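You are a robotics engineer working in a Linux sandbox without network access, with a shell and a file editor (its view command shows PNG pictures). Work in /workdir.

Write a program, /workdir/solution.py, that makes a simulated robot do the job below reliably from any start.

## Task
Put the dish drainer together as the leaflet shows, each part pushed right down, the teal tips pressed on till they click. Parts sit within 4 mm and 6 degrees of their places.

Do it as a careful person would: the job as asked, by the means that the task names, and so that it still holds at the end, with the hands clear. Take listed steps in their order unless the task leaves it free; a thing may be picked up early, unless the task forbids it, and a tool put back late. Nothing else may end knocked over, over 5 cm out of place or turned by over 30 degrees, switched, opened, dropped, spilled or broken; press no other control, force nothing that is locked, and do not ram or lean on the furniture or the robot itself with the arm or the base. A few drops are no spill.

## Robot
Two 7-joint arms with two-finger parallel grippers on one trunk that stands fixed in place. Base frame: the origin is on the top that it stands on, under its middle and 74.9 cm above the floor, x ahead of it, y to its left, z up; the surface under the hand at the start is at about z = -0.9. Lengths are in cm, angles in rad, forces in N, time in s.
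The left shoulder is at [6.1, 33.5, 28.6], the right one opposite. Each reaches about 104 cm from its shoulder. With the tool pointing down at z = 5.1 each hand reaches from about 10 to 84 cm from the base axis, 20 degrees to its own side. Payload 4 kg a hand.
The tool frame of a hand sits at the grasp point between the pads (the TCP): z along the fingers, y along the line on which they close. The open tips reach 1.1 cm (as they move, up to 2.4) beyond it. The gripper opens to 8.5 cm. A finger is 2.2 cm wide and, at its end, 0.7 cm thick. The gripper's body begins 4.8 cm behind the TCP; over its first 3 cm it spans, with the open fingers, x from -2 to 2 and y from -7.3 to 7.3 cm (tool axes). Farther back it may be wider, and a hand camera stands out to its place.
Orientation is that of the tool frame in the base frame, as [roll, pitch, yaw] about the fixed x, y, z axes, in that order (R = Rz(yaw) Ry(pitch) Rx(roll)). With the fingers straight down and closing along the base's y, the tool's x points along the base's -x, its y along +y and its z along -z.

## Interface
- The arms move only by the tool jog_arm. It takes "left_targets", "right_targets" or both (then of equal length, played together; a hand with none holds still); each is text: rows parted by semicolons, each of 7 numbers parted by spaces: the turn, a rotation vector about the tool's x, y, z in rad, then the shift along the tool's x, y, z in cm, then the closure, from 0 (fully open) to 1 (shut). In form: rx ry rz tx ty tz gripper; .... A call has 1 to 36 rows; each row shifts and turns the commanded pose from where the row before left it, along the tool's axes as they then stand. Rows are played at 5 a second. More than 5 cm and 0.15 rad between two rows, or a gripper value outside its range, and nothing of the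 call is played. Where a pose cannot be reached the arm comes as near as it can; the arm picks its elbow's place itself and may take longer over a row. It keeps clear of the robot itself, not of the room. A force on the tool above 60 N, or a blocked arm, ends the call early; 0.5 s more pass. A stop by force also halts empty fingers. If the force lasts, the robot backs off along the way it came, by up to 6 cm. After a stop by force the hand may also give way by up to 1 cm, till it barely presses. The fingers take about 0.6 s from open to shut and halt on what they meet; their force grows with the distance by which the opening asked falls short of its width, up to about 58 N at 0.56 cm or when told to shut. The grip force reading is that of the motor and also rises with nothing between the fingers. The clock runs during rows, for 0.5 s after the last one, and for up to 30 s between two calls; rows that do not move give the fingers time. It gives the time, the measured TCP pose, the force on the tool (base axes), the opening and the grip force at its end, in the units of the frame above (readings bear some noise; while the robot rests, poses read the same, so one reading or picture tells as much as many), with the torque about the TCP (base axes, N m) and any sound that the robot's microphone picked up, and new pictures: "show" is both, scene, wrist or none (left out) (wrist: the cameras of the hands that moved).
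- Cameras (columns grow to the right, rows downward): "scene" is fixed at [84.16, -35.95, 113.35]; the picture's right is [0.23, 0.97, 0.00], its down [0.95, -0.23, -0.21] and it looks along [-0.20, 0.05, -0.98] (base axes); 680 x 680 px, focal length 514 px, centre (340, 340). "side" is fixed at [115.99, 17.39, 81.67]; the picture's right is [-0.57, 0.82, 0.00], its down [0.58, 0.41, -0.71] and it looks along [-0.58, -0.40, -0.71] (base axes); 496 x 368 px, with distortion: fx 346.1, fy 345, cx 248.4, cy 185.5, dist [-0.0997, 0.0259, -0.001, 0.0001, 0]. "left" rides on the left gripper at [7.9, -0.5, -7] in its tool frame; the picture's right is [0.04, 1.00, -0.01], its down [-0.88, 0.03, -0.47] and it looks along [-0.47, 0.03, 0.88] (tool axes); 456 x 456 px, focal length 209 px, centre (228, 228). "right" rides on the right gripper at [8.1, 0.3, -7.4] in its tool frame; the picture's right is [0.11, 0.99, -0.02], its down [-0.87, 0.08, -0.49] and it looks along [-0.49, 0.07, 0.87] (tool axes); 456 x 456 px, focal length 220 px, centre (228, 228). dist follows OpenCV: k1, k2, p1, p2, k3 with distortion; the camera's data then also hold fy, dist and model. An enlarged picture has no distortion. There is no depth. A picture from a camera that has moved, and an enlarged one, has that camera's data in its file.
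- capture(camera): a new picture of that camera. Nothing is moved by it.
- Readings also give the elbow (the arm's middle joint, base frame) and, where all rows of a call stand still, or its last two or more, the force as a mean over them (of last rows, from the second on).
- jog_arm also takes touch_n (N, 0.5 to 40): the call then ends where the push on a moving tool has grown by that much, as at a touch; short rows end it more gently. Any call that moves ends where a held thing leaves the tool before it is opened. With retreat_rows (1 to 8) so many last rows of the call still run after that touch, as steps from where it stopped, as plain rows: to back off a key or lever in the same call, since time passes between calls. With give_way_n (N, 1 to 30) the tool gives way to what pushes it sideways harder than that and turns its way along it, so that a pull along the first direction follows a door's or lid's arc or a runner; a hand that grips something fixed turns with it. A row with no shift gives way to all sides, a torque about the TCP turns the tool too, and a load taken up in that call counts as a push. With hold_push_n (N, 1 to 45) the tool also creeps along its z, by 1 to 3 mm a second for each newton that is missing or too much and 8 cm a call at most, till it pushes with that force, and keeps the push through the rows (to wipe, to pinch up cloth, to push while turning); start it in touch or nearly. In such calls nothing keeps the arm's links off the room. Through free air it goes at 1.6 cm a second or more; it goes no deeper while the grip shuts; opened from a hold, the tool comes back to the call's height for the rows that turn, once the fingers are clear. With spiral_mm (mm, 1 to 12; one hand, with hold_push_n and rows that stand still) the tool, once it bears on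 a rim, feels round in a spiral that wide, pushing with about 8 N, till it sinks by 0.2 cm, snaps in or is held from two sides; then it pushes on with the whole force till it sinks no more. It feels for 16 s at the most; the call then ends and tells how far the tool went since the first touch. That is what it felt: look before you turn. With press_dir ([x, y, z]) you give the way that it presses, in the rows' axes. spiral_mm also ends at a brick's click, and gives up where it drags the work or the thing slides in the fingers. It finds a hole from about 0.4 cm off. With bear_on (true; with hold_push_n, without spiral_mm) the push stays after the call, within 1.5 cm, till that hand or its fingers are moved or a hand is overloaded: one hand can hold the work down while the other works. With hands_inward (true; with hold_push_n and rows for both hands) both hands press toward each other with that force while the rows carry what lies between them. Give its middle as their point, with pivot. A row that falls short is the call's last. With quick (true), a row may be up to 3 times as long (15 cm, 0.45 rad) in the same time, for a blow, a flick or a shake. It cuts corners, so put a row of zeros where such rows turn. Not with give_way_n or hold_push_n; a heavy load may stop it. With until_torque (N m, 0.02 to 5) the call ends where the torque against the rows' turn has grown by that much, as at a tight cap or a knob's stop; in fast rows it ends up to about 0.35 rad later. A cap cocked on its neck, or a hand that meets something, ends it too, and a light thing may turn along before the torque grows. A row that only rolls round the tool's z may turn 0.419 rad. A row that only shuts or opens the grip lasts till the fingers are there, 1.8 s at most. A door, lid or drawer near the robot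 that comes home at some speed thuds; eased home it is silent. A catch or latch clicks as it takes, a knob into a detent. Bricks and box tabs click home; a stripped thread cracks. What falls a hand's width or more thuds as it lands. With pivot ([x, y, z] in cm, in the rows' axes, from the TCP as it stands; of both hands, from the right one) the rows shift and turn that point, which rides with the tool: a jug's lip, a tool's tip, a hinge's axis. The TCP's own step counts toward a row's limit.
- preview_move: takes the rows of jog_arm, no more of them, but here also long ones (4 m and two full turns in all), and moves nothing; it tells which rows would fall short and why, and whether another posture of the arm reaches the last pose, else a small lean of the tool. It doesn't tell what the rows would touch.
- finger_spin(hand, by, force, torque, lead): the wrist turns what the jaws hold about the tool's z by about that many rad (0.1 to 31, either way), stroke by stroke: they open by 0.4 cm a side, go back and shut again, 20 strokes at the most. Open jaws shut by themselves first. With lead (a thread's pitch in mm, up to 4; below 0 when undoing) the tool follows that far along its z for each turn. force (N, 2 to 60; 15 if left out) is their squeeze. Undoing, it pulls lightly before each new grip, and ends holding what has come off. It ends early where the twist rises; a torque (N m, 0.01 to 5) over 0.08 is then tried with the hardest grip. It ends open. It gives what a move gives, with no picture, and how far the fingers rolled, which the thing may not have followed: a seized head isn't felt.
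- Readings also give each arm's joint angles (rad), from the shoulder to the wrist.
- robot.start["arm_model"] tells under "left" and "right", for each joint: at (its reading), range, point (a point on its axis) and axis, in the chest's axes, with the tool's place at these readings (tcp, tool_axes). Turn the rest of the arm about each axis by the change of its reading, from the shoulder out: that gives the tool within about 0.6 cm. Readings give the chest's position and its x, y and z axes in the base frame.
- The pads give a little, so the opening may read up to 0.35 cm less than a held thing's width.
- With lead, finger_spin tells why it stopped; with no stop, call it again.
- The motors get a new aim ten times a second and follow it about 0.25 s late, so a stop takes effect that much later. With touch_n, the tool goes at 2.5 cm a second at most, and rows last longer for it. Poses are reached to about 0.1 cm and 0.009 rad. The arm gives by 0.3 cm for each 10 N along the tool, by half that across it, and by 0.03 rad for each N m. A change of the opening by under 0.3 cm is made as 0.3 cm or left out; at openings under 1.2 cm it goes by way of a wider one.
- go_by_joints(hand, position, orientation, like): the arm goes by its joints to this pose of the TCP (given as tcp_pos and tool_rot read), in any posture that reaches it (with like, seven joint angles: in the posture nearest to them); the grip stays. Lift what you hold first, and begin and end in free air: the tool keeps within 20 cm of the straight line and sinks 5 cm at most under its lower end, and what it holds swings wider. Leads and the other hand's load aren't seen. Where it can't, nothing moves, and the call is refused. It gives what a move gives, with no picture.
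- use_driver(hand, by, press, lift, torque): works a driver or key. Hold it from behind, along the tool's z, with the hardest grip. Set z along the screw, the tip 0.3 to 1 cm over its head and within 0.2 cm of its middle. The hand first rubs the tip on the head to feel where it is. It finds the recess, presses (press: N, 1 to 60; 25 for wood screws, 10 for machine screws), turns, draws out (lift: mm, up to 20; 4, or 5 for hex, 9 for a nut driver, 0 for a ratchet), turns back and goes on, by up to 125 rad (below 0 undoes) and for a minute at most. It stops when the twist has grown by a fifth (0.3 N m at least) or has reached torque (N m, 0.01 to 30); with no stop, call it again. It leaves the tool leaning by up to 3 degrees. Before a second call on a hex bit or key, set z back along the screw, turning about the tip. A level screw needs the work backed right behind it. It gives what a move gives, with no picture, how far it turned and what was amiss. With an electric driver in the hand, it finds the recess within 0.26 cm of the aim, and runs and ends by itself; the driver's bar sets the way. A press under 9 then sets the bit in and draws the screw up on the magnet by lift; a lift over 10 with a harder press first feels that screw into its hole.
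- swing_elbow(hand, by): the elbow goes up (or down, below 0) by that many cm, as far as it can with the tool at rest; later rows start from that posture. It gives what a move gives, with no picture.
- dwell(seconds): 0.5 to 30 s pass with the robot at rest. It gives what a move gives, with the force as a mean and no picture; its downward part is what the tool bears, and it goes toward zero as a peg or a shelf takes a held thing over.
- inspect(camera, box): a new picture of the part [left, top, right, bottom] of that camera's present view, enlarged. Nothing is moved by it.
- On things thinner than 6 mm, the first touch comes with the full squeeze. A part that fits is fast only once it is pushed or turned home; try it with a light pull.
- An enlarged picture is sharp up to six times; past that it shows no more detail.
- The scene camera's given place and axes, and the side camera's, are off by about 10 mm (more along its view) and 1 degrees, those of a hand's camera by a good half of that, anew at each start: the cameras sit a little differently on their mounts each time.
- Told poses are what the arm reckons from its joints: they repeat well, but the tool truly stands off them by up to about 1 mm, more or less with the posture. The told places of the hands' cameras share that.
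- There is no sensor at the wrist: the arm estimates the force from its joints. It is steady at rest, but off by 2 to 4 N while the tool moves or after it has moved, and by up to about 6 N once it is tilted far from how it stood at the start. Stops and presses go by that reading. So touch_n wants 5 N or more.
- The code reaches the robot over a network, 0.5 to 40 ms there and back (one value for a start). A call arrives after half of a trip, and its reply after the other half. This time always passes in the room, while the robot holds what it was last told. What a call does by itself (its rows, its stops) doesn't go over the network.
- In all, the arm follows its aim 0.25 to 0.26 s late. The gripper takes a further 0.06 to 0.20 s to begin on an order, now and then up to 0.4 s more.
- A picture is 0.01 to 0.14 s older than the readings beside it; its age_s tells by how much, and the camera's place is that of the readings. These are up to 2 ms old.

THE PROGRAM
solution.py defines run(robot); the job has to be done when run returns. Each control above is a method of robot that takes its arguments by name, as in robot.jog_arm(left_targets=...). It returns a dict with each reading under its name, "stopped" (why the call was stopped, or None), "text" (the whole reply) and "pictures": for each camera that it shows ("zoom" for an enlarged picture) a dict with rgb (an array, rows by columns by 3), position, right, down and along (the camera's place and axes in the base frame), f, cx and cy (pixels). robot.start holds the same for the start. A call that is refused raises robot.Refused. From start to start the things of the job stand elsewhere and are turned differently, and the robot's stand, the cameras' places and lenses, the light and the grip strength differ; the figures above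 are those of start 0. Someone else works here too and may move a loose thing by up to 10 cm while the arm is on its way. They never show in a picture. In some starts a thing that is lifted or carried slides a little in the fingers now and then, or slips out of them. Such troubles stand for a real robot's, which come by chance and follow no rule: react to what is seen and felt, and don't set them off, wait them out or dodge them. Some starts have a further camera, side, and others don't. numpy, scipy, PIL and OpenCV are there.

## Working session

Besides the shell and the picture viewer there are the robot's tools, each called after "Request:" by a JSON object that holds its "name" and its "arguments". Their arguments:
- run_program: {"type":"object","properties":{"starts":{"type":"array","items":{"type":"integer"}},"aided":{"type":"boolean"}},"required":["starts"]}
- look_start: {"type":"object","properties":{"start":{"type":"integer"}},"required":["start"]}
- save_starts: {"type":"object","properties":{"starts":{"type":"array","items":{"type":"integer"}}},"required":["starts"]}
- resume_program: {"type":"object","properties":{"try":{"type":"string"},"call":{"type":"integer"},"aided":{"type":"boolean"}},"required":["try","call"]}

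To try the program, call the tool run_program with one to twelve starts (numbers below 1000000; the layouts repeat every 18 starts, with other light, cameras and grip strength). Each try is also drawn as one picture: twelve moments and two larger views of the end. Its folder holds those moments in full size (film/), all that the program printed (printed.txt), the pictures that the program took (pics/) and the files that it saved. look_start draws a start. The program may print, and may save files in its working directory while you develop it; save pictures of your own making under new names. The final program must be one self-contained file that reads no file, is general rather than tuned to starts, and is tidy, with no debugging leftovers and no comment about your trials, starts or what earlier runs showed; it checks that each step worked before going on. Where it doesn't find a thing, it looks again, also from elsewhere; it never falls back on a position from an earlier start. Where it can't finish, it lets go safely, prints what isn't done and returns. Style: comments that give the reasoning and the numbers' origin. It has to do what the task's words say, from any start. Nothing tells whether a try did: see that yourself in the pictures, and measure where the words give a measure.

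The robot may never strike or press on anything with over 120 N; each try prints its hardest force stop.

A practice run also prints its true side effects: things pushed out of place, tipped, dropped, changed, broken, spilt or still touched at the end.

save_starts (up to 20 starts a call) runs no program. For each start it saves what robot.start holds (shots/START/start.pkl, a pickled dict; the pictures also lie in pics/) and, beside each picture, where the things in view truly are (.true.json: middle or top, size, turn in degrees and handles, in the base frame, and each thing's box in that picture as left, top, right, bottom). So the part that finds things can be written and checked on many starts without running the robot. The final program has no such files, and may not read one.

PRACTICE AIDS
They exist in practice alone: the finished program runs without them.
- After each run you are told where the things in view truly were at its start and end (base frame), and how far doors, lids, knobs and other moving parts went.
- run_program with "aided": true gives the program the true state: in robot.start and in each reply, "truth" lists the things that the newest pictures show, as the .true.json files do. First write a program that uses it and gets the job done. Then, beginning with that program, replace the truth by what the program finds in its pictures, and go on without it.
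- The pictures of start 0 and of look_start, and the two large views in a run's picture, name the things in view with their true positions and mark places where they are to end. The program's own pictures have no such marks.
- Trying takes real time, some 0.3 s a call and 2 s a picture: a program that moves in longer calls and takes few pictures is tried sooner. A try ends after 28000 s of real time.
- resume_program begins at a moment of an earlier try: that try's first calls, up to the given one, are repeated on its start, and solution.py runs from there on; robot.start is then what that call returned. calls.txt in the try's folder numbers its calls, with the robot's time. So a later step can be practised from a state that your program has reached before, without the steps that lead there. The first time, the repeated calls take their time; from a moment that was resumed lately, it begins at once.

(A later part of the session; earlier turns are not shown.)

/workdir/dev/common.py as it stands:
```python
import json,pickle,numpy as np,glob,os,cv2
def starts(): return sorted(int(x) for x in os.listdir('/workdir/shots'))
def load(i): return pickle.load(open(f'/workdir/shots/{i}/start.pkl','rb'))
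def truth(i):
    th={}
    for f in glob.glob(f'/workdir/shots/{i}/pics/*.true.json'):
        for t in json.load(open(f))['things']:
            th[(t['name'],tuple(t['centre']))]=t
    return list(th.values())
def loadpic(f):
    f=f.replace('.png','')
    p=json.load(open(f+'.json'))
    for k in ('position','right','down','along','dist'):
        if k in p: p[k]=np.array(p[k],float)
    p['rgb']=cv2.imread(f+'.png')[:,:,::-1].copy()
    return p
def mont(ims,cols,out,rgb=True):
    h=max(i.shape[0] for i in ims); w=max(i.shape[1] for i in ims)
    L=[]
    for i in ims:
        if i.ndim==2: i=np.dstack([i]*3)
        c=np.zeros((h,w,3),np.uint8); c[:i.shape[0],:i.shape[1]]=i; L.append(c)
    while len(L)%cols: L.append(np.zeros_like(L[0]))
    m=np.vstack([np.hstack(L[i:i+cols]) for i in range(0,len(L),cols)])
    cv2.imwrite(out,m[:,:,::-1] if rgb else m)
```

```bash
cd /workdir; cmp solution.py /tmp/final_068.py && echo same; diff -r src /tmp/src_068; wc -l src/*; cat dev/build.sh; cat dev/off.py | head -80
```

```text
same
diff -r src/i_job.py /tmp/src_068/i_job.py
12d11
< HOOP_SEEN = 0.7             # the share of edges that a hoop must show; a leaning one still shows its bar
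322,323d320
<         if length(turn_of(inverse(arm.aim) @ self.home_tool(place))) > 0.15:    # too askew to go down among the others
<             arm.move(arm.within_reach(self.planner.lifted(self.home_tool(place), plan.part)))
368c365
<         def play(slide, swivel):    # between flat pads a part mostly slides and swivels
---
>         def play(slide, swivel):    # between flat pads a part can only slide and swivel
380,386c377,378
<         slips = [pose((x, 0, z), (0, swivel, 0))
<                  for x, z, swivel in itertools.product((-1, 0, 1), (-1.6, -0.8, 0, 0.8), (-0.17, 0.17))]
<         if "hoop" in part.kind:     # two newtons at its feet roll it round the pinched bar or leg
<             wire = believed[:3, 2 if abs((inverse(believed) @ contact)[0, 3]) > HOOP_TOP + 0.5 else 0]
<             slips += [turned(*roll * wire) for roll in np.arange(-0.62, 0.63, 0.04)]
<         for slip in slips:
<             part.frame = about(contact, slip) @ believed
---
>         for x, z, swivel in itertools.product((-1, 0, 1), (-1.6, -0.8, 0, 0.8), (-0.17, 0.17)):
>             part.frame = about(contact, pose((x, 0, z), (0, swivel, 0))) @ believed
396c388
<         if result[part][0] < (HOOP_SEEN if "hoop" in part.kind else FOUND):
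---
>         if result[part][0] < FOUND:
505,506c497
<         least = FOUND / 2 if part.kind == "divider" else HOOP_SEEN if "hoop" in part.kind else FOUND
<         seen = share > least and place.holds(scene, part.frame)
---
>         seen = share > FOUND * (0.5 if part.kind == "divider" else 1) and place.holds(scene, part.frame)
    16 src/0_about.py
   209 src/a_geometry.py
   181 src/b_models.py
   151 src/c_views.py
   223 src/d_scene.py
   190 src/e_search.py
   385 src/f_robot.py
   365 src/g_survey.py
   276 src/h_plan.py
   555 src/i_job.py
  2551 total
#!/bin/bash
# build.sh [extra main]  -> solution.py with dev hooks ; build.sh final -> clean
cd /workdir
if [ "$1" = final ]; then cat src/[0a-z]_*.py | grep -v '^\s*D(' > solution.py
else cat src/[0a-z]_*.py $1 dev/hooks.py > solution.py; fi
python3 -c "import ast;ast.parse(open('solution.py').read())"
from common import *
import time,sys
for _f in sorted(glob.glob('/workdir/src/[a-z]_*.py')): exec(compile(open(_f).read(),_f,'exec'))
np.set_printoptions(precision=3,suppress=True,linewidth=200,legacy='1.25')
def D(*a): print(*a)
NAMES={'drainer base':'base','tall black hoop':'tall hoop','low teal hoop':'low hoop','cutlery holder':'holder','black peg':'peg','teal tip':'tip','black divider':'divider'}
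def true_things(T):
    return [Thing(NAMES[t['name']],pose(t['centre'][:2]+[t['foot_top_z'][0]],(0,0,np.radians(t['yaw']+90*('hoop' in t['name']))))) for t in T if t['name'] in NAMES]
class Run:
    def __init__(s,d):
        s.d=d=glob.glob('/workdir/runs/'+d)[0]; s.meta,s.calls=pickle.load(open(d+'/log.pkl','rb'))
        s.files=sorted(glob.glob(d+'/pics/*_zoom.png'),key=lambda f:int(os.path.basename(f).split('_')[0])); s.start=int(d.split('start')[1].split('_')[0])
        s.scene=Scene()
        L=[i for i in starts() if i%18==s.start%18][0]; s.T=sorted(truth(L),key=lambda t:t['name']!='drainer base')
    def view(s,i):
        m=s.meta[i]; v=View(loadpic(s.files[i]),m['camera'],s.scene.mounts,m['tools'],Shape(**m['robot'])); v.station=m['station']; v.n=i; return v
    def views(s,c0,c1): return [s.view(i) for i,m in enumerate(s.meta) if c0<=m['call']<=c1]
    def restore(s,i):
        m=s.meta[i]; s.scene.mounts.update(m['mounts']); s.scene.scale=m['scale']; s.scene.things=[]
        for k,f,h,p in m['things']:
            t=Thing(k,f.copy()); t.hand=h; s.scene.things.append(t)
def overlay(sc,v,things=None,gain=1.):
    im=np.clip(v.rgb*gain,0,255).astype(np.uint8)
    for t in sc.things if things is None else things:
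        e=sc.edges(t,v)
        if len(e):
            o,c=e.measure(.15)
            for p,oo,cc in zip(v.project(e.place),o,c): cv2.circle(im,(int(p[0]*16),int(p[1]*16)),10,(0,255,0) if cc>.4 and abs(oo)<max(.06,.8*v.pixel_at(e.place)) else (255,0,0),-1,cv2.LINE_AA,4)
    cv2.putText(im,f'{v.n} {v.camera}',(3,14),0,.5,(255,255,0),1)
    return cv2.resize(im,(456,456*im.shape[0]//im.shape[1]),interpolation=cv2.INTER_AREA)
```

```bash
cd /workdir; cat src/h_plan*
```

```text
# --------------------------------------------------------------------------
# Planning: how to hold the parts, and from where to watch.
# --------------------------------------------------------------------------

LET_GO = 0.4    # by how much the fingers open to let go; the hoops leave room for little more
APPROACH = 2.2  # how far the hand comes and goes along its fingers; farther off it moves straight down or up
PAD = 1.1       # half a finger's width
AWKWARD = 10.5  # the cost above which a plan is a last resort; parts that stand cost 0 to 8

# tool is in the part's frame; contact is the pinched point in the tool frame; the width may be off by slack.
Grasp = collections.namedtuple("Grasp", "cost tool contact width slack", defaults=[0.25])
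# pick is the tool's pose in the part's frame, put its pose in the goal's frame; a detour's goal is a free spot.
Plan = collections.namedtuple("Plan", "cost part arm grasp opening pick put goal detour", defaults=[False])

# Points that roughly enclose the wrist, the camera and the fingers, in the tool frame.
FINGER_TIPS = np.array([*itertools.product((-PAD, PAD), (-2, 2), (2.4,))])
HAND_CLOUD = np.array([*itertools.product((-4, 4), (-4, 4), range(-35, -6, 7)),
                       *itertools.product((9.5,), (-2, 2), (-7, -13)),
                       (0, -7.3, -4), (0, 7.3, -4), (0, -5, 1.1), (0, 5, 1.1), *FINGER_TIPS])


def has_fallen(frame):
    return tilt_of(frame) > 0.3


def before(tool, above=2.3):
    """The pose from which the hand comes to a grasp; by default that of its last look."""
    return raised(tool @ pose((0, 0, -APPROACH)), above)


def pinches(kind):
    """Where a part is pinched, and where else once it has fallen: point, yaw of the hand, width, cost."""
    top, across = HEIGHT[kind], np.pi / 2
    if "hoop" in kind:      # by the bar, or by a leg
        return ([((x, 0, top - WIRE), 0, 2 * WIRE, 0.4 * abs(x)) for x in (0, -0.8, 0.8, -1.6, 1.6)],
                [((x, 0, top - 2.5 - down), yaw, 2 * WIRE, 1 + 0.4 * down) for x in (-HOOP_SPAN, HOOP_SPAN)
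                 for yaw in (0, across) for down in np.arange(0, top - 3, 1.2)])
    if kind == "holder":    # right across, or by an end wall
        return ([((0, y, 7.3), across, 5.6, 0.3 * abs(y)) for y in (0, -1.5, 1.5, -3, 3)]
                + [((0, y, 7.3), 0, 0.28, 3) for y in (-4.36, 4.36)],
                [((0, y, z), across, 5.6, 1) for y in (-3, 0, 3) for z in (1.3, 4.25)]
                + [((x, y, 7.7), 0, 0.28, 3) for x in (-1, 0, 1) for y in (-4.36, 4.36)])
    if kind == "divider":   # by the faces of its tab, or by its edges or other faces
        return ([((0, 0, 9.7), 0, 0.4, 0)],
                [((0, 0, 9.8), across, 2.74, 0.5)] + [((0, 0, z), across, 4.9, 1) for z in (1.5, 4, 6.5)]
                + [((x, 0, z), 0, 0.4, 1) for x, z in ((0, 1), (-1.5, 4), (1.5, 4))])
    if kind == "peg":
        return [((0, 0, 7.4), 0, 1.2, 0)], [((0, 0, z), 0, 1.2, 0.3 * (7.4 - z)) for z in np.arange(7.4, 0, -1.3)]
    return [((0, 0, 0.9), 0, 1.7, 0)], [((0, 0, 0.7), 0, 1.7, 0)]


# How far the finger tips go past the pinched point; the deeper, the more a part can slide and still be held.
DEPTHS = {"low hoop": (1.7, 1.0, 0.5), "tall hoop": (1.7, 1.0, 0.5), "holder": (1.5, 0.4),
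          "divider": (1.4, 0.5), "peg": (1.3, 0.6), "tip": (0.6, 0.3, 0.1)}
LYING_HEIGHT = {"low hoop": WIRE, "tall hoop": WIRE, "holder": 0.9, "divider": 0.2, "peg": 0.6, "tip": 0.85}


def grasps(kind, scale, fallen):
    """All ways to hold a part, from every side."""
    usual, other = pinches(kind)
    # Each pinch with: where on the pad (aside, deep), and a roll; a round bar can be taken aslant.
    holds = [(*pinch, 0, depth, 0.4 * rank, roll) for pinch in usual for rank, depth in enumerate(DEPTHS[kind])
             for roll in (np.arange(-2 - 6 * fallen, 3 + 6 * fallen) * 0.15 if "hoop" in kind else [0])]
    if fallen:
        # The floor lets the finger tips only just past a lying part, and a leaning pad only with its corner.
        low = max(LYING_HEIGHT[kind] * scale - 0.2, 0)
        inset = low / np.sqrt(2)
        spots = [(0, 1.2, 0), (0, low, 0.5), (PAD - inset, inset, 1), (inset - PAD, inset, 1)]
        if kind in ROUND_KINDS:     # these roll into corners, where the fingers have to stay over the rims
            spots += [(aside, low / 3, 2 + abs(aside)) for aside in (0, -0.45, 0.45, -0.85, 0.85)]
        rolls = (0, np.pi / 2) if kind == "tip" else (0,)   # a tip is as long as wide, and can be taken by its ends
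        holds += [(*pinch, *spot, roll) for pinch in other for spot in spots for roll in rolls]
    found = []
    for point, yaw, width, cost, aside, depth, risk, roll in holds:
        contact = np.array([aside, 0, finger_reach(width * scale) - depth])
        for lean in np.arange(-20, 20) * np.pi / 20:
            if abs(lean) < (0.1 if roll == np.pi / 2 else np.inf if fallen else 0.8):
                tool = pointing_down(np.array(point) * scale, yaw, roll=roll) @ turned(y=lean) @ pose(-contact)
                found.append(Grasp(cost + risk, tool, contact, width * scale))
    return found


def slant(tools):
    """A cost for leaning the hand, and more for tipping the line on which it closes."""
    lean, roll = np.arccos(np.clip(-tools[..., 2, 2], -1, 1)), np.arcsin(np.clip(tools[..., 2, 1], -1, 1))
    return lean + 1.5 * lean ** 2 + abs(roll)


class Room:
    """What is in a hand's way round a part that is, or is to be, at some pose."""

    def __init__(self, scene, part, frame):
        self.scene, self.foot = scene, scene.shape(part, frame).corners()[:, 2].min()
        others = scene.besides(part)
        flats = [thing for thing in others if thing.kind in FLAT_KINDS]
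        self.ground, self.low = Shape.joined([scene.shape(thing) for thing in flats]), scene.balls(flats, 0.8)
        # The hand comes from above, so it cannot get under a bar.
        bars = scene.balls([thing for thing in others if "hoop" in thing.kind], 0.8)
        curtains = np.concatenate([bars - [0, 0, drop, 0] for drop in (2, 4, 6)])
        self.parts = np.r_[scene.balls([thing for thing in others if thing not in flats], 0.8),
                           curtains[curtains[:, 2] > scene.table + 3]]
        self.clutter = np.reshape(sum(scene.clutter.values(), []), (-1, 4))
        # Whether the part would catch on another on its way up.
        own = scene.shape(part, frame).skin(0.8)[:, None]
        self.covered = ((length((self.parts - own)[..., :2]) < (self.parts + own)[..., 3] - 0.3)
                        & ((self.parts - own)[..., 2] > 0.3)).any()
        count = 24 if part.kind in ROUND_KINDS else 2
        self.twins = np.array([frame @ turned(z=2 * np.pi * i / count) for i in range(count)])

    def tools(self, grasp):
        """The poses for a grasp in which the hand leans by 57 degrees at most, with the fingers over the table."""
        tools = self.twins @ grasp.tool
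        lowest = tools[:, 2, 3] - abs(tools[:, 2, :3]) @ [PAD, grasp.width / 2 + 1, finger_reach(grasp.width)]
        return tools[(tools[:, 2, 2] < -0.54) & (lowest > self.scene.table)]

    def crowding(self, hand, tool, wanted):
        """A cost for how near the hand comes to other parts (wanted cm is ample) and to the ground."""
        def gap(balls):
            local = apply(inverse(tool), balls[:, :3])
            near = (abs(local[:, :2]) < np.minimum([4, 8] - local[:, 2:], 12)).all(1) & (local[:, 2] < 3.5)
            return (hand.distance(local[near]) - balls[near, 3]).min(initial=9)

        corners = apply(tool, hand.corners())
        to_ground = min(self.ground.distance(corners[corners[:, 2] < self.scene.table + 4]).min(initial=9),
                        corners[:, 2].min() - self.scene.table)
        passed = np.r_[self.parts, self.parts + np.append(APPROACH * tool[:3, 2], 0)]   # as the approach meets them
        to_parts = gap(passed) if to_ground > 0.08 else 0
        if to_parts < 0.1 or (to_ground := min(to_ground, gap(self.low))) < 0.08:
            return np.inf
        return (6 * max(0, 1 - to_parts / wanted) ** 2 + 3 * max(0, 1 - to_ground / 0.3) ** 2
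                + 3 * (gap(self.clutter) < 0))


class Planner:
    """Weighs the ways to move a part. Costs add up; 0 is an upright hand with room to spare."""

    def __init__(self, rig):
        self.rig, self.scene = rig, rig.scene
        self.shunned = []   # tool poses at which taking a part has failed

    def lifted(self, tool, load=None):
        """The tool pose at the height where the hand and a part in it just clear everything."""
        scene = self.scene
        points = apply(tool, np.r_[HAND_CLOUD, scene.shape(load).corners()] if load else HAND_CLOUD)
        perched = [scene.shape(part).corners()[:, 2].max() + 0.6 for part in scene.loose()]
        skyline = np.maximum(max([scene.table + OVER_KIT * scene.scale, *perched]), scene.leaflet_top(points))
        return raised(tool, (skyline - points[:, 2]).max())

    def strain(self, arm, tool, foot):
        """A cost for how hard a pose, and the lift from it, are on the arm, and for risking the leaflet."""
        top = raised(tool, self.scene.table + OVER_KIT * self.scene.scale - foot)
        if (arm.stretch(top) > ARM_REACH + 1.5      # the lift may slant a little
                or not all(map(arm.reaches, (tool, before(tool), arm.within_reach(top))))):
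            return np.inf
        cloud, tips = apply(tool, HAND_CLOUD), apply(tool, FINGER_TIPS)
        failures = sum(length(apply(other, FINGER_TIPS) - tips).max() < 0.8 for other in self.shunned)
        return (slant(tool) + 0.1 * arm.twist(tool) ** 2 + 0.012 * max(0, arm.stretch(top) - 66) ** 2 + 3 * failures
                + 1.5 * np.clip(self.scene.leaflet_top(cloud) - cloud[:, 2] - 2, 0, 7).max())

    def best_pose(self, arm, room, grasp, hands, wanted, budget, yaw=None):
        """The cheapest (cost, tool pose, opening) for a grasp in a room, among (opening, its cost, shape)."""
        best = (budget, None, None)
        tools = [(self.strain(arm, tool, room.foot) + (0 if yaw is None else wrap(yaw_of(tool) - yaw) ** 2), tool)
                 for tool in room.tools(grasp)]
        for opening, cost, hand in hands:
            for strain, tool in sorted(tools, key=lambda entry: entry[0]):
                if cost + strain < best[0]:
                    best = min(best, (cost + strain + room.crowding(hand, tool, wanted), tool, opening),
                               key=lambda entry: entry[0])
        return best

    def plan(self, parts, goal, budget=16.0, ways=None):
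        """The cheapest way to take one of the parts to a goal pose, or None."""
        scene, best = self.scene, None
        hand = functools.cache(scene.hand)
        closing = functools.cache(lambda side, *openings: Shape.joined([hand(side, opening) for opening in openings]))
        for part in parts:
            here, there = Room(scene, part, part.frame), Room(scene, part, goal)
            own = scene.shape(part, np.eye(4)).skin(0.5)
            options = [(grasp.cost + sum(slant(room.tools(grasp)).min(initial=np.inf) for room in (here, there)), grasp)
                       for grasp in ways or grasps(part.kind, scene.scale, has_fallen(part.frame))]
            for (least, grasp), arm in itertools.product(sorted(options, key=lambda option: option[0]),
                                                         self.rig.arms.values()):
                if least >= budget:
                    break
                local = apply(inverse(grasp.tool), own[:, :3])
                openings = [(min(grasp.width + 2 * gap, WIDE), risk) for gap, risk in ((0.8, 0), (0.5, 0.5), (0.3, 2))]
                hands = [(opening, risk, closing(arm.side, opening, grasp.width)) for opening, risk in openings
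                         if (hand(arm.side, opening).distance(local) - own[:, 3]).min() > 0.2]
                # Reaching across to the other arm's side crowds the arm that is to watch.
                across = arm is self.rig.nearest(part.frame[:3, 3])[1]
                cost = grasp.cost + 0.5 * across + 4 * here.covered
                first, pick, opening = self.best_pose(arm, here, grasp, hands, 1.0, budget - cost)
                if pick is None:
                    continue
                # The fingers hide a tip, unless the gap between them faces the watching camera.
                yaw = np.sign(arm.shoulder[1]) if part.kind == "tip" and not has_fallen(part.frame) else None
                parting = [(grasp.width + LET_GO, 0, hand(arm.side, grasp.width + LET_GO))]
                second, put, _ = self.best_pose(arm, there, grasp, parting, 0.2, budget - cost - first, yaw)
                if put is not None:
                    budget, pick, put = cost + first + second, inverse(part.frame) @ pick, inverse(goal) @ put
                    best = Plan(budget, part, arm, grasp, opening, pick, put, goal)
        return best

    def relay(self, part, goal, spot):
        """A plan to put a part on a free spot, so that it can be taken from there to the goal."""
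        quarters = {"holder": (0, 1), "tip": (0, 1)}.get(part.kind, (1,))    # the others do not stand by themselves
        stops = []
        for quarter, yaw in itertools.product(quarters, np.arange(8) * np.pi / 4):
            stop = self.resting(part, spot, turned(z=yaw) @ turned(x=quarter * np.pi / 2))
            now, part.frame = part.frame, stop
            onward = self.plan([part], goal, AWKWARD)
            part.frame = now
            stops += [(onward.cost, stop)] if onward else []
        best, budget = None, 24.0
        for onward, stop in sorted(stops, key=lambda entry: entry[0]):
            if plan := self.plan([part], stop, min(budget - onward, 16)):
                best, budget = plan, plan.cost + onward - 0.5
        return best

    def removal(self, part, spot):
        """A plan to set a part down on a free spot as it is; it is freer there, and may topple into a better pose."""
        stops = (self.resting(part, spot, turned(z=yaw) @ part.frame) for yaw in np.arange(4) * np.pi / 2)
        return next(filter(None, (self.plan([part], stop) for stop in stops)), None)

    def rough_removal(self, tip, spot):
        """A removal that pinches a cornered tip from any side, like a ball: it is 1.7 to 2.2 cm across every way."""
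        scene, lying, ways = self.scene, tip.frame, []
        middle, width = scene.middle("tip"), 2.0 * scene.scale
        for lean, aside, depth in itertools.product(np.arange(-3, 4) * 0.3, np.arange(-2, 3) * 0.42, (0.6, 0.3, 0)):
            contact = np.array([aside, 0, finger_reach(width) - depth])
            tool = middle @ pointing_down((0, 0, -0.1), 0, lean) @ pose(-contact)
            ways.append(Grasp(2 * abs(aside) + 4 * (0.6 - depth), tool, contact, width, 0.45))
        tip.frame = ball = pose(scene.centre(tip)) @ inverse(middle)
        plan = self.plan([tip], pose(spot + 0.4 * UP), ways=ways)
        tip.frame = lying
        return plan and plan._replace(pick=inverse(lying) @ ball @ plan.pick)

    def resting(self, part, spot, turn):
        """The pose in which a part, turned so, has its middle over a spot and just touches it."""
        frame = pose(spot, turn[:3, :3]) @ inverse(self.scene.middle(part.kind))
        balls = self.scene.shape(part, frame).skin(0.4)
        return raised(frame, spot[2] - (balls[:, 2] - balls[:, 3]).min())

    def lookout(self, arm, part, frame, tools):
        """A pose from which this arm's camera best watches the other arm work.

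        The other hand passes through the tool poses and at the last has the part at frame.
        Its own camera sees the part from one side only; the second view should add the rest.
        """
        scene, worker = self.scene, self.rig.other(arm)
        shape, target = scene.shape(part, frame), frame[:3, 3]
        cover = [scene.shape(t) for t in scene.things if t is not part] + [scene.hand(worker.side, 1.2).at(tools[-1])]
        swept = np.concatenate([worker.skeleton(joints) for joints in worker.postures(worker.path(tools))[::-3]])

        def information(eye):
            slope = Edges(shape, cover, eye, 0.15 if part.kind == "tip" else 0.3).slope(frame) / [1, 1, 1, 5, 5, 5]
            return slope.T @ slope * min(1, 45 / length(eye - target)) ** 2

        known = information(apply(tools[-1], scene.brackets[worker.side][:3, 3])) + 0.2 * np.eye(6)
        options = [(0, arm.aim)] * self.rig.sees(arm.side, target)
        for azimuth, distance in itertools.product(np.sign(arm.shoulder[1]) * np.arange(0.5, 2.7, 0.21), (28, 38, 50)):
            eye = np.append(target[:2] + distance * np.array([np.cos(azimuth), np.sin(azimuth)]), 38)
            tool = arm.looking_at(target, eye, arm.bearing(eye) + np.clip(wrap(azimuth - arm.bearing(eye)), -1, 1))
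            tool[2, 3] = OVER_LEAFLET
            if arm.reaches(tool) and length(tool[:2, 3] - arm.shoulder[:2]) > 25 and tool[0, 3] > 15:
                options.append((0.4, tool))
        options = [(cost + np.log(np.linalg.inv(known + information(apply(tool, scene.brackets[arm.side][:3, 3])))
                                  .diagonal()[:5].sum()), tool) for cost, tool in options]
        for _, tool in sorted(options, key=lambda option: option[0]):
            joints = arm.postures(arm.path([tool]))[-1]
            if tool[2, 3] > OVER_LEAFLET - 3 and length(arm.skeleton(joints)[:, None] - swept).min() > 17:
                return tool
        return Survey.home(arm)
```

```bash
cd /workdir; cat src/i_job.py | head -330
```

```text
# --------------------------------------------------------------------------
# The job.
# --------------------------------------------------------------------------

# Push fits take up to 36 N, but the pads slip from 18 to 30 N on, so the hardest pushes go onto a part's top.
LIGHT_PUSH, FIRM = 12, 20   # N; enough to start a tip on its peg, and the least that other parts get
GRIPPED, TAMPED = 31, 44    # N; the most through the pads, and the most from above
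CLICKED = 0.15              # a tip has clicked by the time it is this near home, unless the pads have slipped
HOVER = 0.7                 # the gap at which a held part is lined up with its place
HOOP_SEEN = 0.7             # the share of edges that a hoop must show; a leaning one still shows its bar
ATTEMPTS = 12               # for each place; a fallen part may take three


class Job:
    """The assembly, from the first look to the last."""

    def __init__(self, robot):
        self.scene = Scene()
        self.rig = Rig(robot, self.scene)
        self.survey, self.planner = Survey(self.rig), Planner(self.rig)
        self.places = self.scene.places
        self.worker = None      # the arm that is at work while the other watches
        self.held = None        # the plan by which a part is being held
        self.doubt = None       # a spot where things are not as they were believed to be
        self.hold = GRIPPED     # the push that the pads are trusted with

    # ---- The course of the job

    def assemble(self):
        """Fill the places in their order, until a last look finds every part at home."""
        self.survey.begin()
        self.steady_divider()
        for _ in range(3):
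            for place in self.places:
                self.fill(place)
            self.look_over()
            if all(place.part for place in self.places):
                return

    def steady_divider(self):
        """Put the divider into its stand if it leans on the outside of it, where a jolt of the tray would topple it."""
        for part, tray in zip(self.scene.loose("divider"), self.scene.all("peg tray")):
            if tilt_of(part.frame) > 0.07 and not has_fallen(part.frame):      # the slot allows 0.06 rad
                stand = Place("divider", (*STAND, TRAY_FLOOR), 0, 1.85, tray=tray)
                with contextlib.suppress(Trouble):
                    self.fill(stand, attempts=3)
                    stand.part.place = None

    def fill(self, place, attempts=ATTEMPTS):
        """Keep at a place, through mishaps, until its part is at home."""
        for _ in range(attempts):
            if place.part:
                return
            try:
                self.attempt(place.on if place.on and not place.on.part else place)
            except Trouble as trouble:
                print(f"Trying anew, as {trouble}.")
                D("TROUBLE", trouble)
                if isinstance(trouble, OutOfReach):
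                    self.worker = None      # so that both arms set out from their home postures
        if not place.part:
            raise Trouble(f"a {place.kind} could not be fitted")

    def attempt(self, place):
        """Do the next thing that brings a part nearer to its place."""
        scene, retry = self.scene, self.held
        self.recover()
        loose = scene.loose(place.kind)
        started = [part for part in loose if place.holds(scene, part.frame, askew=0.7)]
        if started and not self.held and self.wants_tamping(started[0], place):
            place.tamped = True
            # A tip that has not clicked stands 2.5 to 4 mm high.
            return self.check(started[0], place, 0.35 if self.tamp(started[0], place) else 0.17)
        if not self.held:
            # What has fallen onto the base goes first, before the others fence it in.
            strays = [part for part in loose if scene.floor(scene.centre(part)[None])[0] > scene.table + 1]
            self.take(self.choose(place, started or strays or loose), place)
        if self.held.detour or self.held.part.kind != place.kind:
            return self.put_aside() if self.held is retry else self.set_down(self.held.goal @ self.held.put)
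        part, place.tried, place.tamped = self.held.part, True, False
        try:
            home = self.insert(place)
        except Trouble:
            if self.held is retry and self.holding():   # it failed twice in this grasp
                self.planner.shunned.append(retry.goal @ retry.put)
                self.put_aside()
                if place.on:    # the fault may lie with the part that it goes onto
                    place.on.reopen()
            raise
        self.let_go()
        # Parts that are right down measure within 1 mm of it, and the small tips within 2; others get tamped.
        return self.check(part, place, -1 if not home else 0.2 if part.kind == "tip" else 0.11)

    def wants_tamping(self, part, place):
        """Whether a part that stands high in its place is to be pressed down, rather than taken off again.

        A fit grips from its very mouth, and pulling at the part would lift what it stands in.
        Only the holder is broad enough to be resting loosely on a rim instead.
        """
        on_rim = part.kind == "holder" and place.height(self.scene, part.frame) > place.depth * self.scene.scale - 0.2
        return place.holds(self.scene, part.frame) and not (on_rim and place.tamped)

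    def holding(self):
        """Whether the fingers still have something between them; the thinnest wall is 0.28 cm."""
        return self.held is not None and self.held.arm.opening > 0.15

    def recover(self):
        """Lift the hands clear after a mishap, and find out anew where things are."""
        if self.held:
            self.held.arm.grip(0)   # a stop halts the fingers, even if nothing is left between them
        if self.held and not self.holding():
            D("  DROPPED at", self.held.arm.tool[:3, 3])
            self.doubt = (self.rig.frame_of(self.held.part) @ self.scene.middle(self.held.part.kind))[:3, 3]
            self.scene.things.remove(self.held.part)
            self.held = None
        for arm in self.rig.arms.values():
            try:
                self.lift(arm)
            except OutOfReach:
                self.survey.park(arm)
        if self.doubt is not None:
            spot, self.doubt, self.worker = self.doubt, None, None
            self.survey.recount(spot)
            D("  missing", {kind: self.survey.missing(kind) for kind in KIT if self.survey.missing(kind)})

    def look_over(self):
        """Look at the whole drainer from several sides, and reopen any place whose part is not at home."""
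        scene, self.worker = self.scene, None
        arm = self.rig.nearest(scene.base.frame[:3, 3])[0]
        points = self.points(scene.base, *(place.part for place in self.places))
        views = self.survey.views_from(arm, SEARCH_STATIONS, points, 0.06)
        self.survey.follow_base(views)
        for place in self.places[::-1]:
            part = place.part
            # A tip hides its peg's top, and so tells for both.
            covered = part.kind == "peg" and any(other.on is place and other.part for other in self.places)
            if not covered and self.seating(part, place, views) > 0.35:
                print(f"A {part.kind} is not at home.")
                D("  FINAL", part.kind)
                place.reopen()
                self.doubt = part.frame[:3, 3]

    def finish(self):
        """Put down what is held, take the hands away, and tell what is left to do."""
        steps = [self.put_aside] * self.holding()
        for arm in self.rig.arms.values():
            steps += [functools.partial(self.lift, arm)] * bool(self.scene.things)
            steps += [functools.partial(self.survey.park, arm)]
        for step in steps:
            try:
                step()
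            except Trouble as trouble:
                print(f"While clearing up, {trouble}.")
        left = collections.Counter(place.kind for place in self.places if not place.part)
        print("Not fitted: " + ", ".join(f"{count} x {kind}" for kind, count in left.items()) if left
              else "The dish drainer is put together.")

    # ---- Getting about

    def points(self, *things):
        return np.concatenate([self.scene.shape(thing, self.rig.frame_of(thing)).corners() for thing in things])

    def load(self, arm):
        return self.held.part if self.held and self.held.arm is arm else None

    def lift(self, arm):
        """Go straight up till hand and load are clear, slowly at first to leave a socket."""
        rise = (self.planner.lifted(arm.aim, self.load(arm)) - arm.aim)[2, 3]
        if rise > 0.5:
            arm.move(raised(arm.aim, min(rise, 2.5)), pace=0.8)
        if rise > 2.5:
            arm.move(arm.within_reach(raised(arm.aim, rise - 2.5)), pace=2.5)

    def carry(self, arm, tool):
        """Take the load, just clear of everything, to above a tool pose."""
        self.lift(arm)
        height = arm.aim[2, 3]      # it turns with the hand upright, which keeps the joints off their ends
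        path = arm.path([upright(arm.aim, height), upright(tool, height), raised(tool, height - tool[2, 3])], pace=3)
        arm.move(*(arm.within_reach(self.planner.lifted(step, self.load(arm))) for step in path), pace=3.5, rest=1)

    def engage(self, plan, place):
        """Make a plan's arm the worker, and send the other to where it is out of the way and can watch."""
        watcher = self.rig.other(plan.arm)
        if plan.arm is not self.worker:
            self.survey.park(watcher)
            self.survey.park(plan.arm)
            self.worker = plan.arm
        if plan.detour:
            self.survey.park(watcher)
        else:
            self.post_watcher(plan, place, self.planner.lifted(self.rig.frame_of(plan.part) @ plan.pick))

    def post_watcher(self, plan, place, *by_way_of):
        """Have the other arm look at a place, clear of the worker's way there."""
        watcher = self.rig.other(plan.arm)
        home, up = place.frame(self.scene), pose((place.depth * self.scene.scale + HOVER) * UP)
        tool = self.home_tool(place) if self.held else home @ plan.put
        lookout = self.planner.lookout(watcher, plan.part, up @ home, [*by_way_of, up @ tool])
        if length((lookout - watcher.aim)[:3, 3]) > 1:
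            D("  lookout", len(by_way_of), lookout[:3, 3])
            watcher.travel(lookout, OVER_LEAFLET, opening=WIDE)

    def reach_for(self, arm, tool):
        """Bring the wide open hand to above a pose; from afar, over the leaflet."""
        arm.asked_opening = WIDE
        if arm.aim[2, 3] > OVER_LEAFLET - 3:
            arm.travel(arm.within_reach(self.planner.lifted(tool)), OVER_LEAFLET)
        else:
            self.carry(arm, tool)

    # ---- Taking a part

    def plans(self, goal, parts):
        """Ways to get on with one of the parts, ever less welcome; None for each that is not possible."""
        scene, direct = self.scene, self.planner.plan(parts, goal)
        if direct and direct.cost < AWKWARD:
            yield direct
        self.worker, spot = None, functools.cache(self.survey.free_spot)
        for rank, part in itertools.product((0, 1), parts):
            D("  RELAY", rank)
            relay = self.planner.relay(part, goal, spot(self.rig.nearest(scene.centre(part))[rank]))
            if relay:   # it is of no use if taking the part is the awkward bit
                yield direct if direct and direct.cost < relay.cost + 3 else relay
        yield direct
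        in_the_way = [other for part in parts for other in scene.loose() if other not in parts
                      and scene.shape(part).distance(scene.balls([other], 1)[:, :3]).min() < 2.5]
        for part in parts + in_the_way:
            D("  REMOVAL", part.kind)
            for remove in [self.planner.removal] + [self.planner.rough_removal] * (part.kind == "tip"):
                yield remove(part, spot(self.rig.nearest(scene.centre(part))[0]))

    def choose(self, place, parts):
        """Plan to take one of the parts to its place or, failing that, something to a free spot first."""
        for part in parts:      # one that was measured a millimetre too low would leave the fingers no room
            part.frame = raised(part.frame, np.clip(-self.scene.above_floor(part), 0, 0.3 * has_fallen(part.frame)))
        plan = next(filter(None, self.plans(place.frame(self.scene), parts)), None)
        if not plan:
            self.doubt = (parts[0] if parts else self.scene.base).frame[:3, 3]
            raise Trouble(f"no {place.kind} was found that can be taken")
        D("=== PLAN", (self.places + [place]).index(place), plan.part.kind, plan.arm.side, "cost %.1f" % plan.cost, "at", plan.part.frame[:3, 3], "lean %.2f %.2f" % tuple(np.arccos(np.clip([-(plan.part.frame @ plan.pick)[2, 2], -(plan.goal @ plan.put)[2, 2]], -1, 1))), "open %.1f" % plan.opening, plan.grasp.contact)
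        return plan._replace(detour=not place.holds(self.scene, plan.goal))

    def take(self, plan, place):
        """Look at a part from above and again from close by, since it may be moved meanwhile, and grip it."""
        scene, arm, part = self.scene, plan.arm, plan.part
        self.engage(plan, place)
        self.doubt = scene.centre(part)
        self.planner.shunned.append(part.frame @ plan.pick)     # until it has worked
        self.reach_for(arm, before(part.frame @ plan.pick))
        views = self.rig.look(arm.side, self.points(part), 2)
        self.verify(part, views, views)
        if not self.survey.fresh:
            self.verify_neighbours(part, arm)
        near = before(part.frame @ plan.pick)
        arm.move(arm.within_reach(self.planner.lifted(near)), opening=plan.opening, rest=2)
        if arm.lower(near) < 0.4:
            latest = self.rig.look(arm.side, self.points(part), 2)
            self.verify(part, latest + views, latest)
        tool, self.survey.fresh = part.frame @ plan.pick, False
        if (length((arm.tool - near)[:3, 3]) > 0.5 or arm.lower(before(tool, 0)) > 0.4
                or arm.lower(tool, -tool[:3, 2]) > 0.3):
            raise Trouble(f"the hand met something on its way down to the {part.kind}")
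        if has_fallen(part.frame):      # every tenth of a millimetre counts here, so feel for the floor
            arm.lower(raised(tool, -0.35), pace=0.15)
        else:
            arm.settle(tool)
        arm.grip(0)
        D("gripped", arm.opening, "of %.2f" % plan.grasp.width, arm.reading("force"), (inverse(tool) @ arm.tool)[:3, 3])
        if abs(arm.opening - plan.grasp.width) > plan.grasp.slack:
            arm.grip(plan.opening)
            arm.move(before(tool, 0), pace=1)
            raise Trouble(f"the fingers missed the {part.kind}")
        # The fingers draw the part onto their middle; along the pads it stays where it was.
        part.frame = pose((inverse(arm.tool) @ tool)[:3, 3] * [1, 0, 1]) @ inverse(plan.pick)
        part.hand, self.held, self.doubt = arm.side, plan, None
        self.planner.shunned.pop()

    def verify(self, part, views, latest):
        """Refine a loose part's pose; one view tells little along its line of sight, so it may only move a little."""
        last = part.frame
        self.scene.fit({part: settling(part, 0.03, 0.003, 0.002, 0.01)}, views, [0.4] + FROM_NEAR)
        share, count = self.scene.match(part, latest)
        D("pre-grasp", round(share, 2), count, (part.frame - last)[:3, 3], turn_of(part.frame @ inverse(last)))
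        # A glint can take half of the edges from one view, so it only overrules a search if it shows next to none.
        gone = count >= 15 and share < (0.3 if self.survey.fresh else FOUND)
        if gone and self.survey.fresh:
            self.scene.things.remove(part)
        if gone or length(((part.frame - last) @ self.scene.middle(part.kind))[:3, 3]) > 0.7:
            raise Trouble(f"the {part.kind} is no longer where it was")

    def verify_neighbours(self, part, arm):
        """See that the parts among which the hand is to go down still stand where the plan took them to be."""
        scene = self.scene
        around = [other for other in scene.loose()
                  if other is not part and length((other.frame - part.frame)[:2, 3]) < 14]
        views = self.rig.look(arm.side, self.points(*around), 2) if around else []
        for other in around:
            last = other.frame
            share, count = scene.fit({other: settling(other, 0.03)}, views, [0.4] + FROM_NEAR[:2])[other]
            other.frame = last
            if count >= 40 and share < 0.4:
                raise Trouble(f"a {other.kind} near the {part.kind} has been moved")

    # ---- Fitting a held part

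    def insert(self, place):
        """Put the held part into its place and push. Returns whether that seemed to take it home."""
        scene, plan = self.scene, self.held
        arm, height, is_tip = plan.arm, place.depth * scene.scale + HOVER, place.kind == "tip"
        if arm is not self.worker:
            self.engage(plan, place)
        for _ in range(3):      # the base may be moved while the arm is on its way
            home = place.frame(scene)
            self.carry(arm, home @ plan.put)
            self.post_watcher(plan, place)
            self.watch_base()
            if length((place.frame(scene) - home)[:3, 3]) < 1:
                break
        self.sight(place)
        if length(turn_of(inverse(arm.aim) @ self.home_tool(place))) > 0.15:    # too askew to go down among the others
            arm.move(arm.within_reach(self.planner.lifted(self.home_tool(place), plan.part)))
        for aside in [(0, 0), (0, 0), (0.15, 0), (-0.15, 0), (0, 0.12), (0, -0.12)]:
            for _ in range(3):
                arm.move(raised(self.home_tool(place), height), pace=1.5, rest=1)
                self.sight(place)
                if length((self.home_tool(place) - arm.tool)[:2, 3]) < 0.25:
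                    break
            home = pose((*aside, 0)) @ self.home_tool(place)
```

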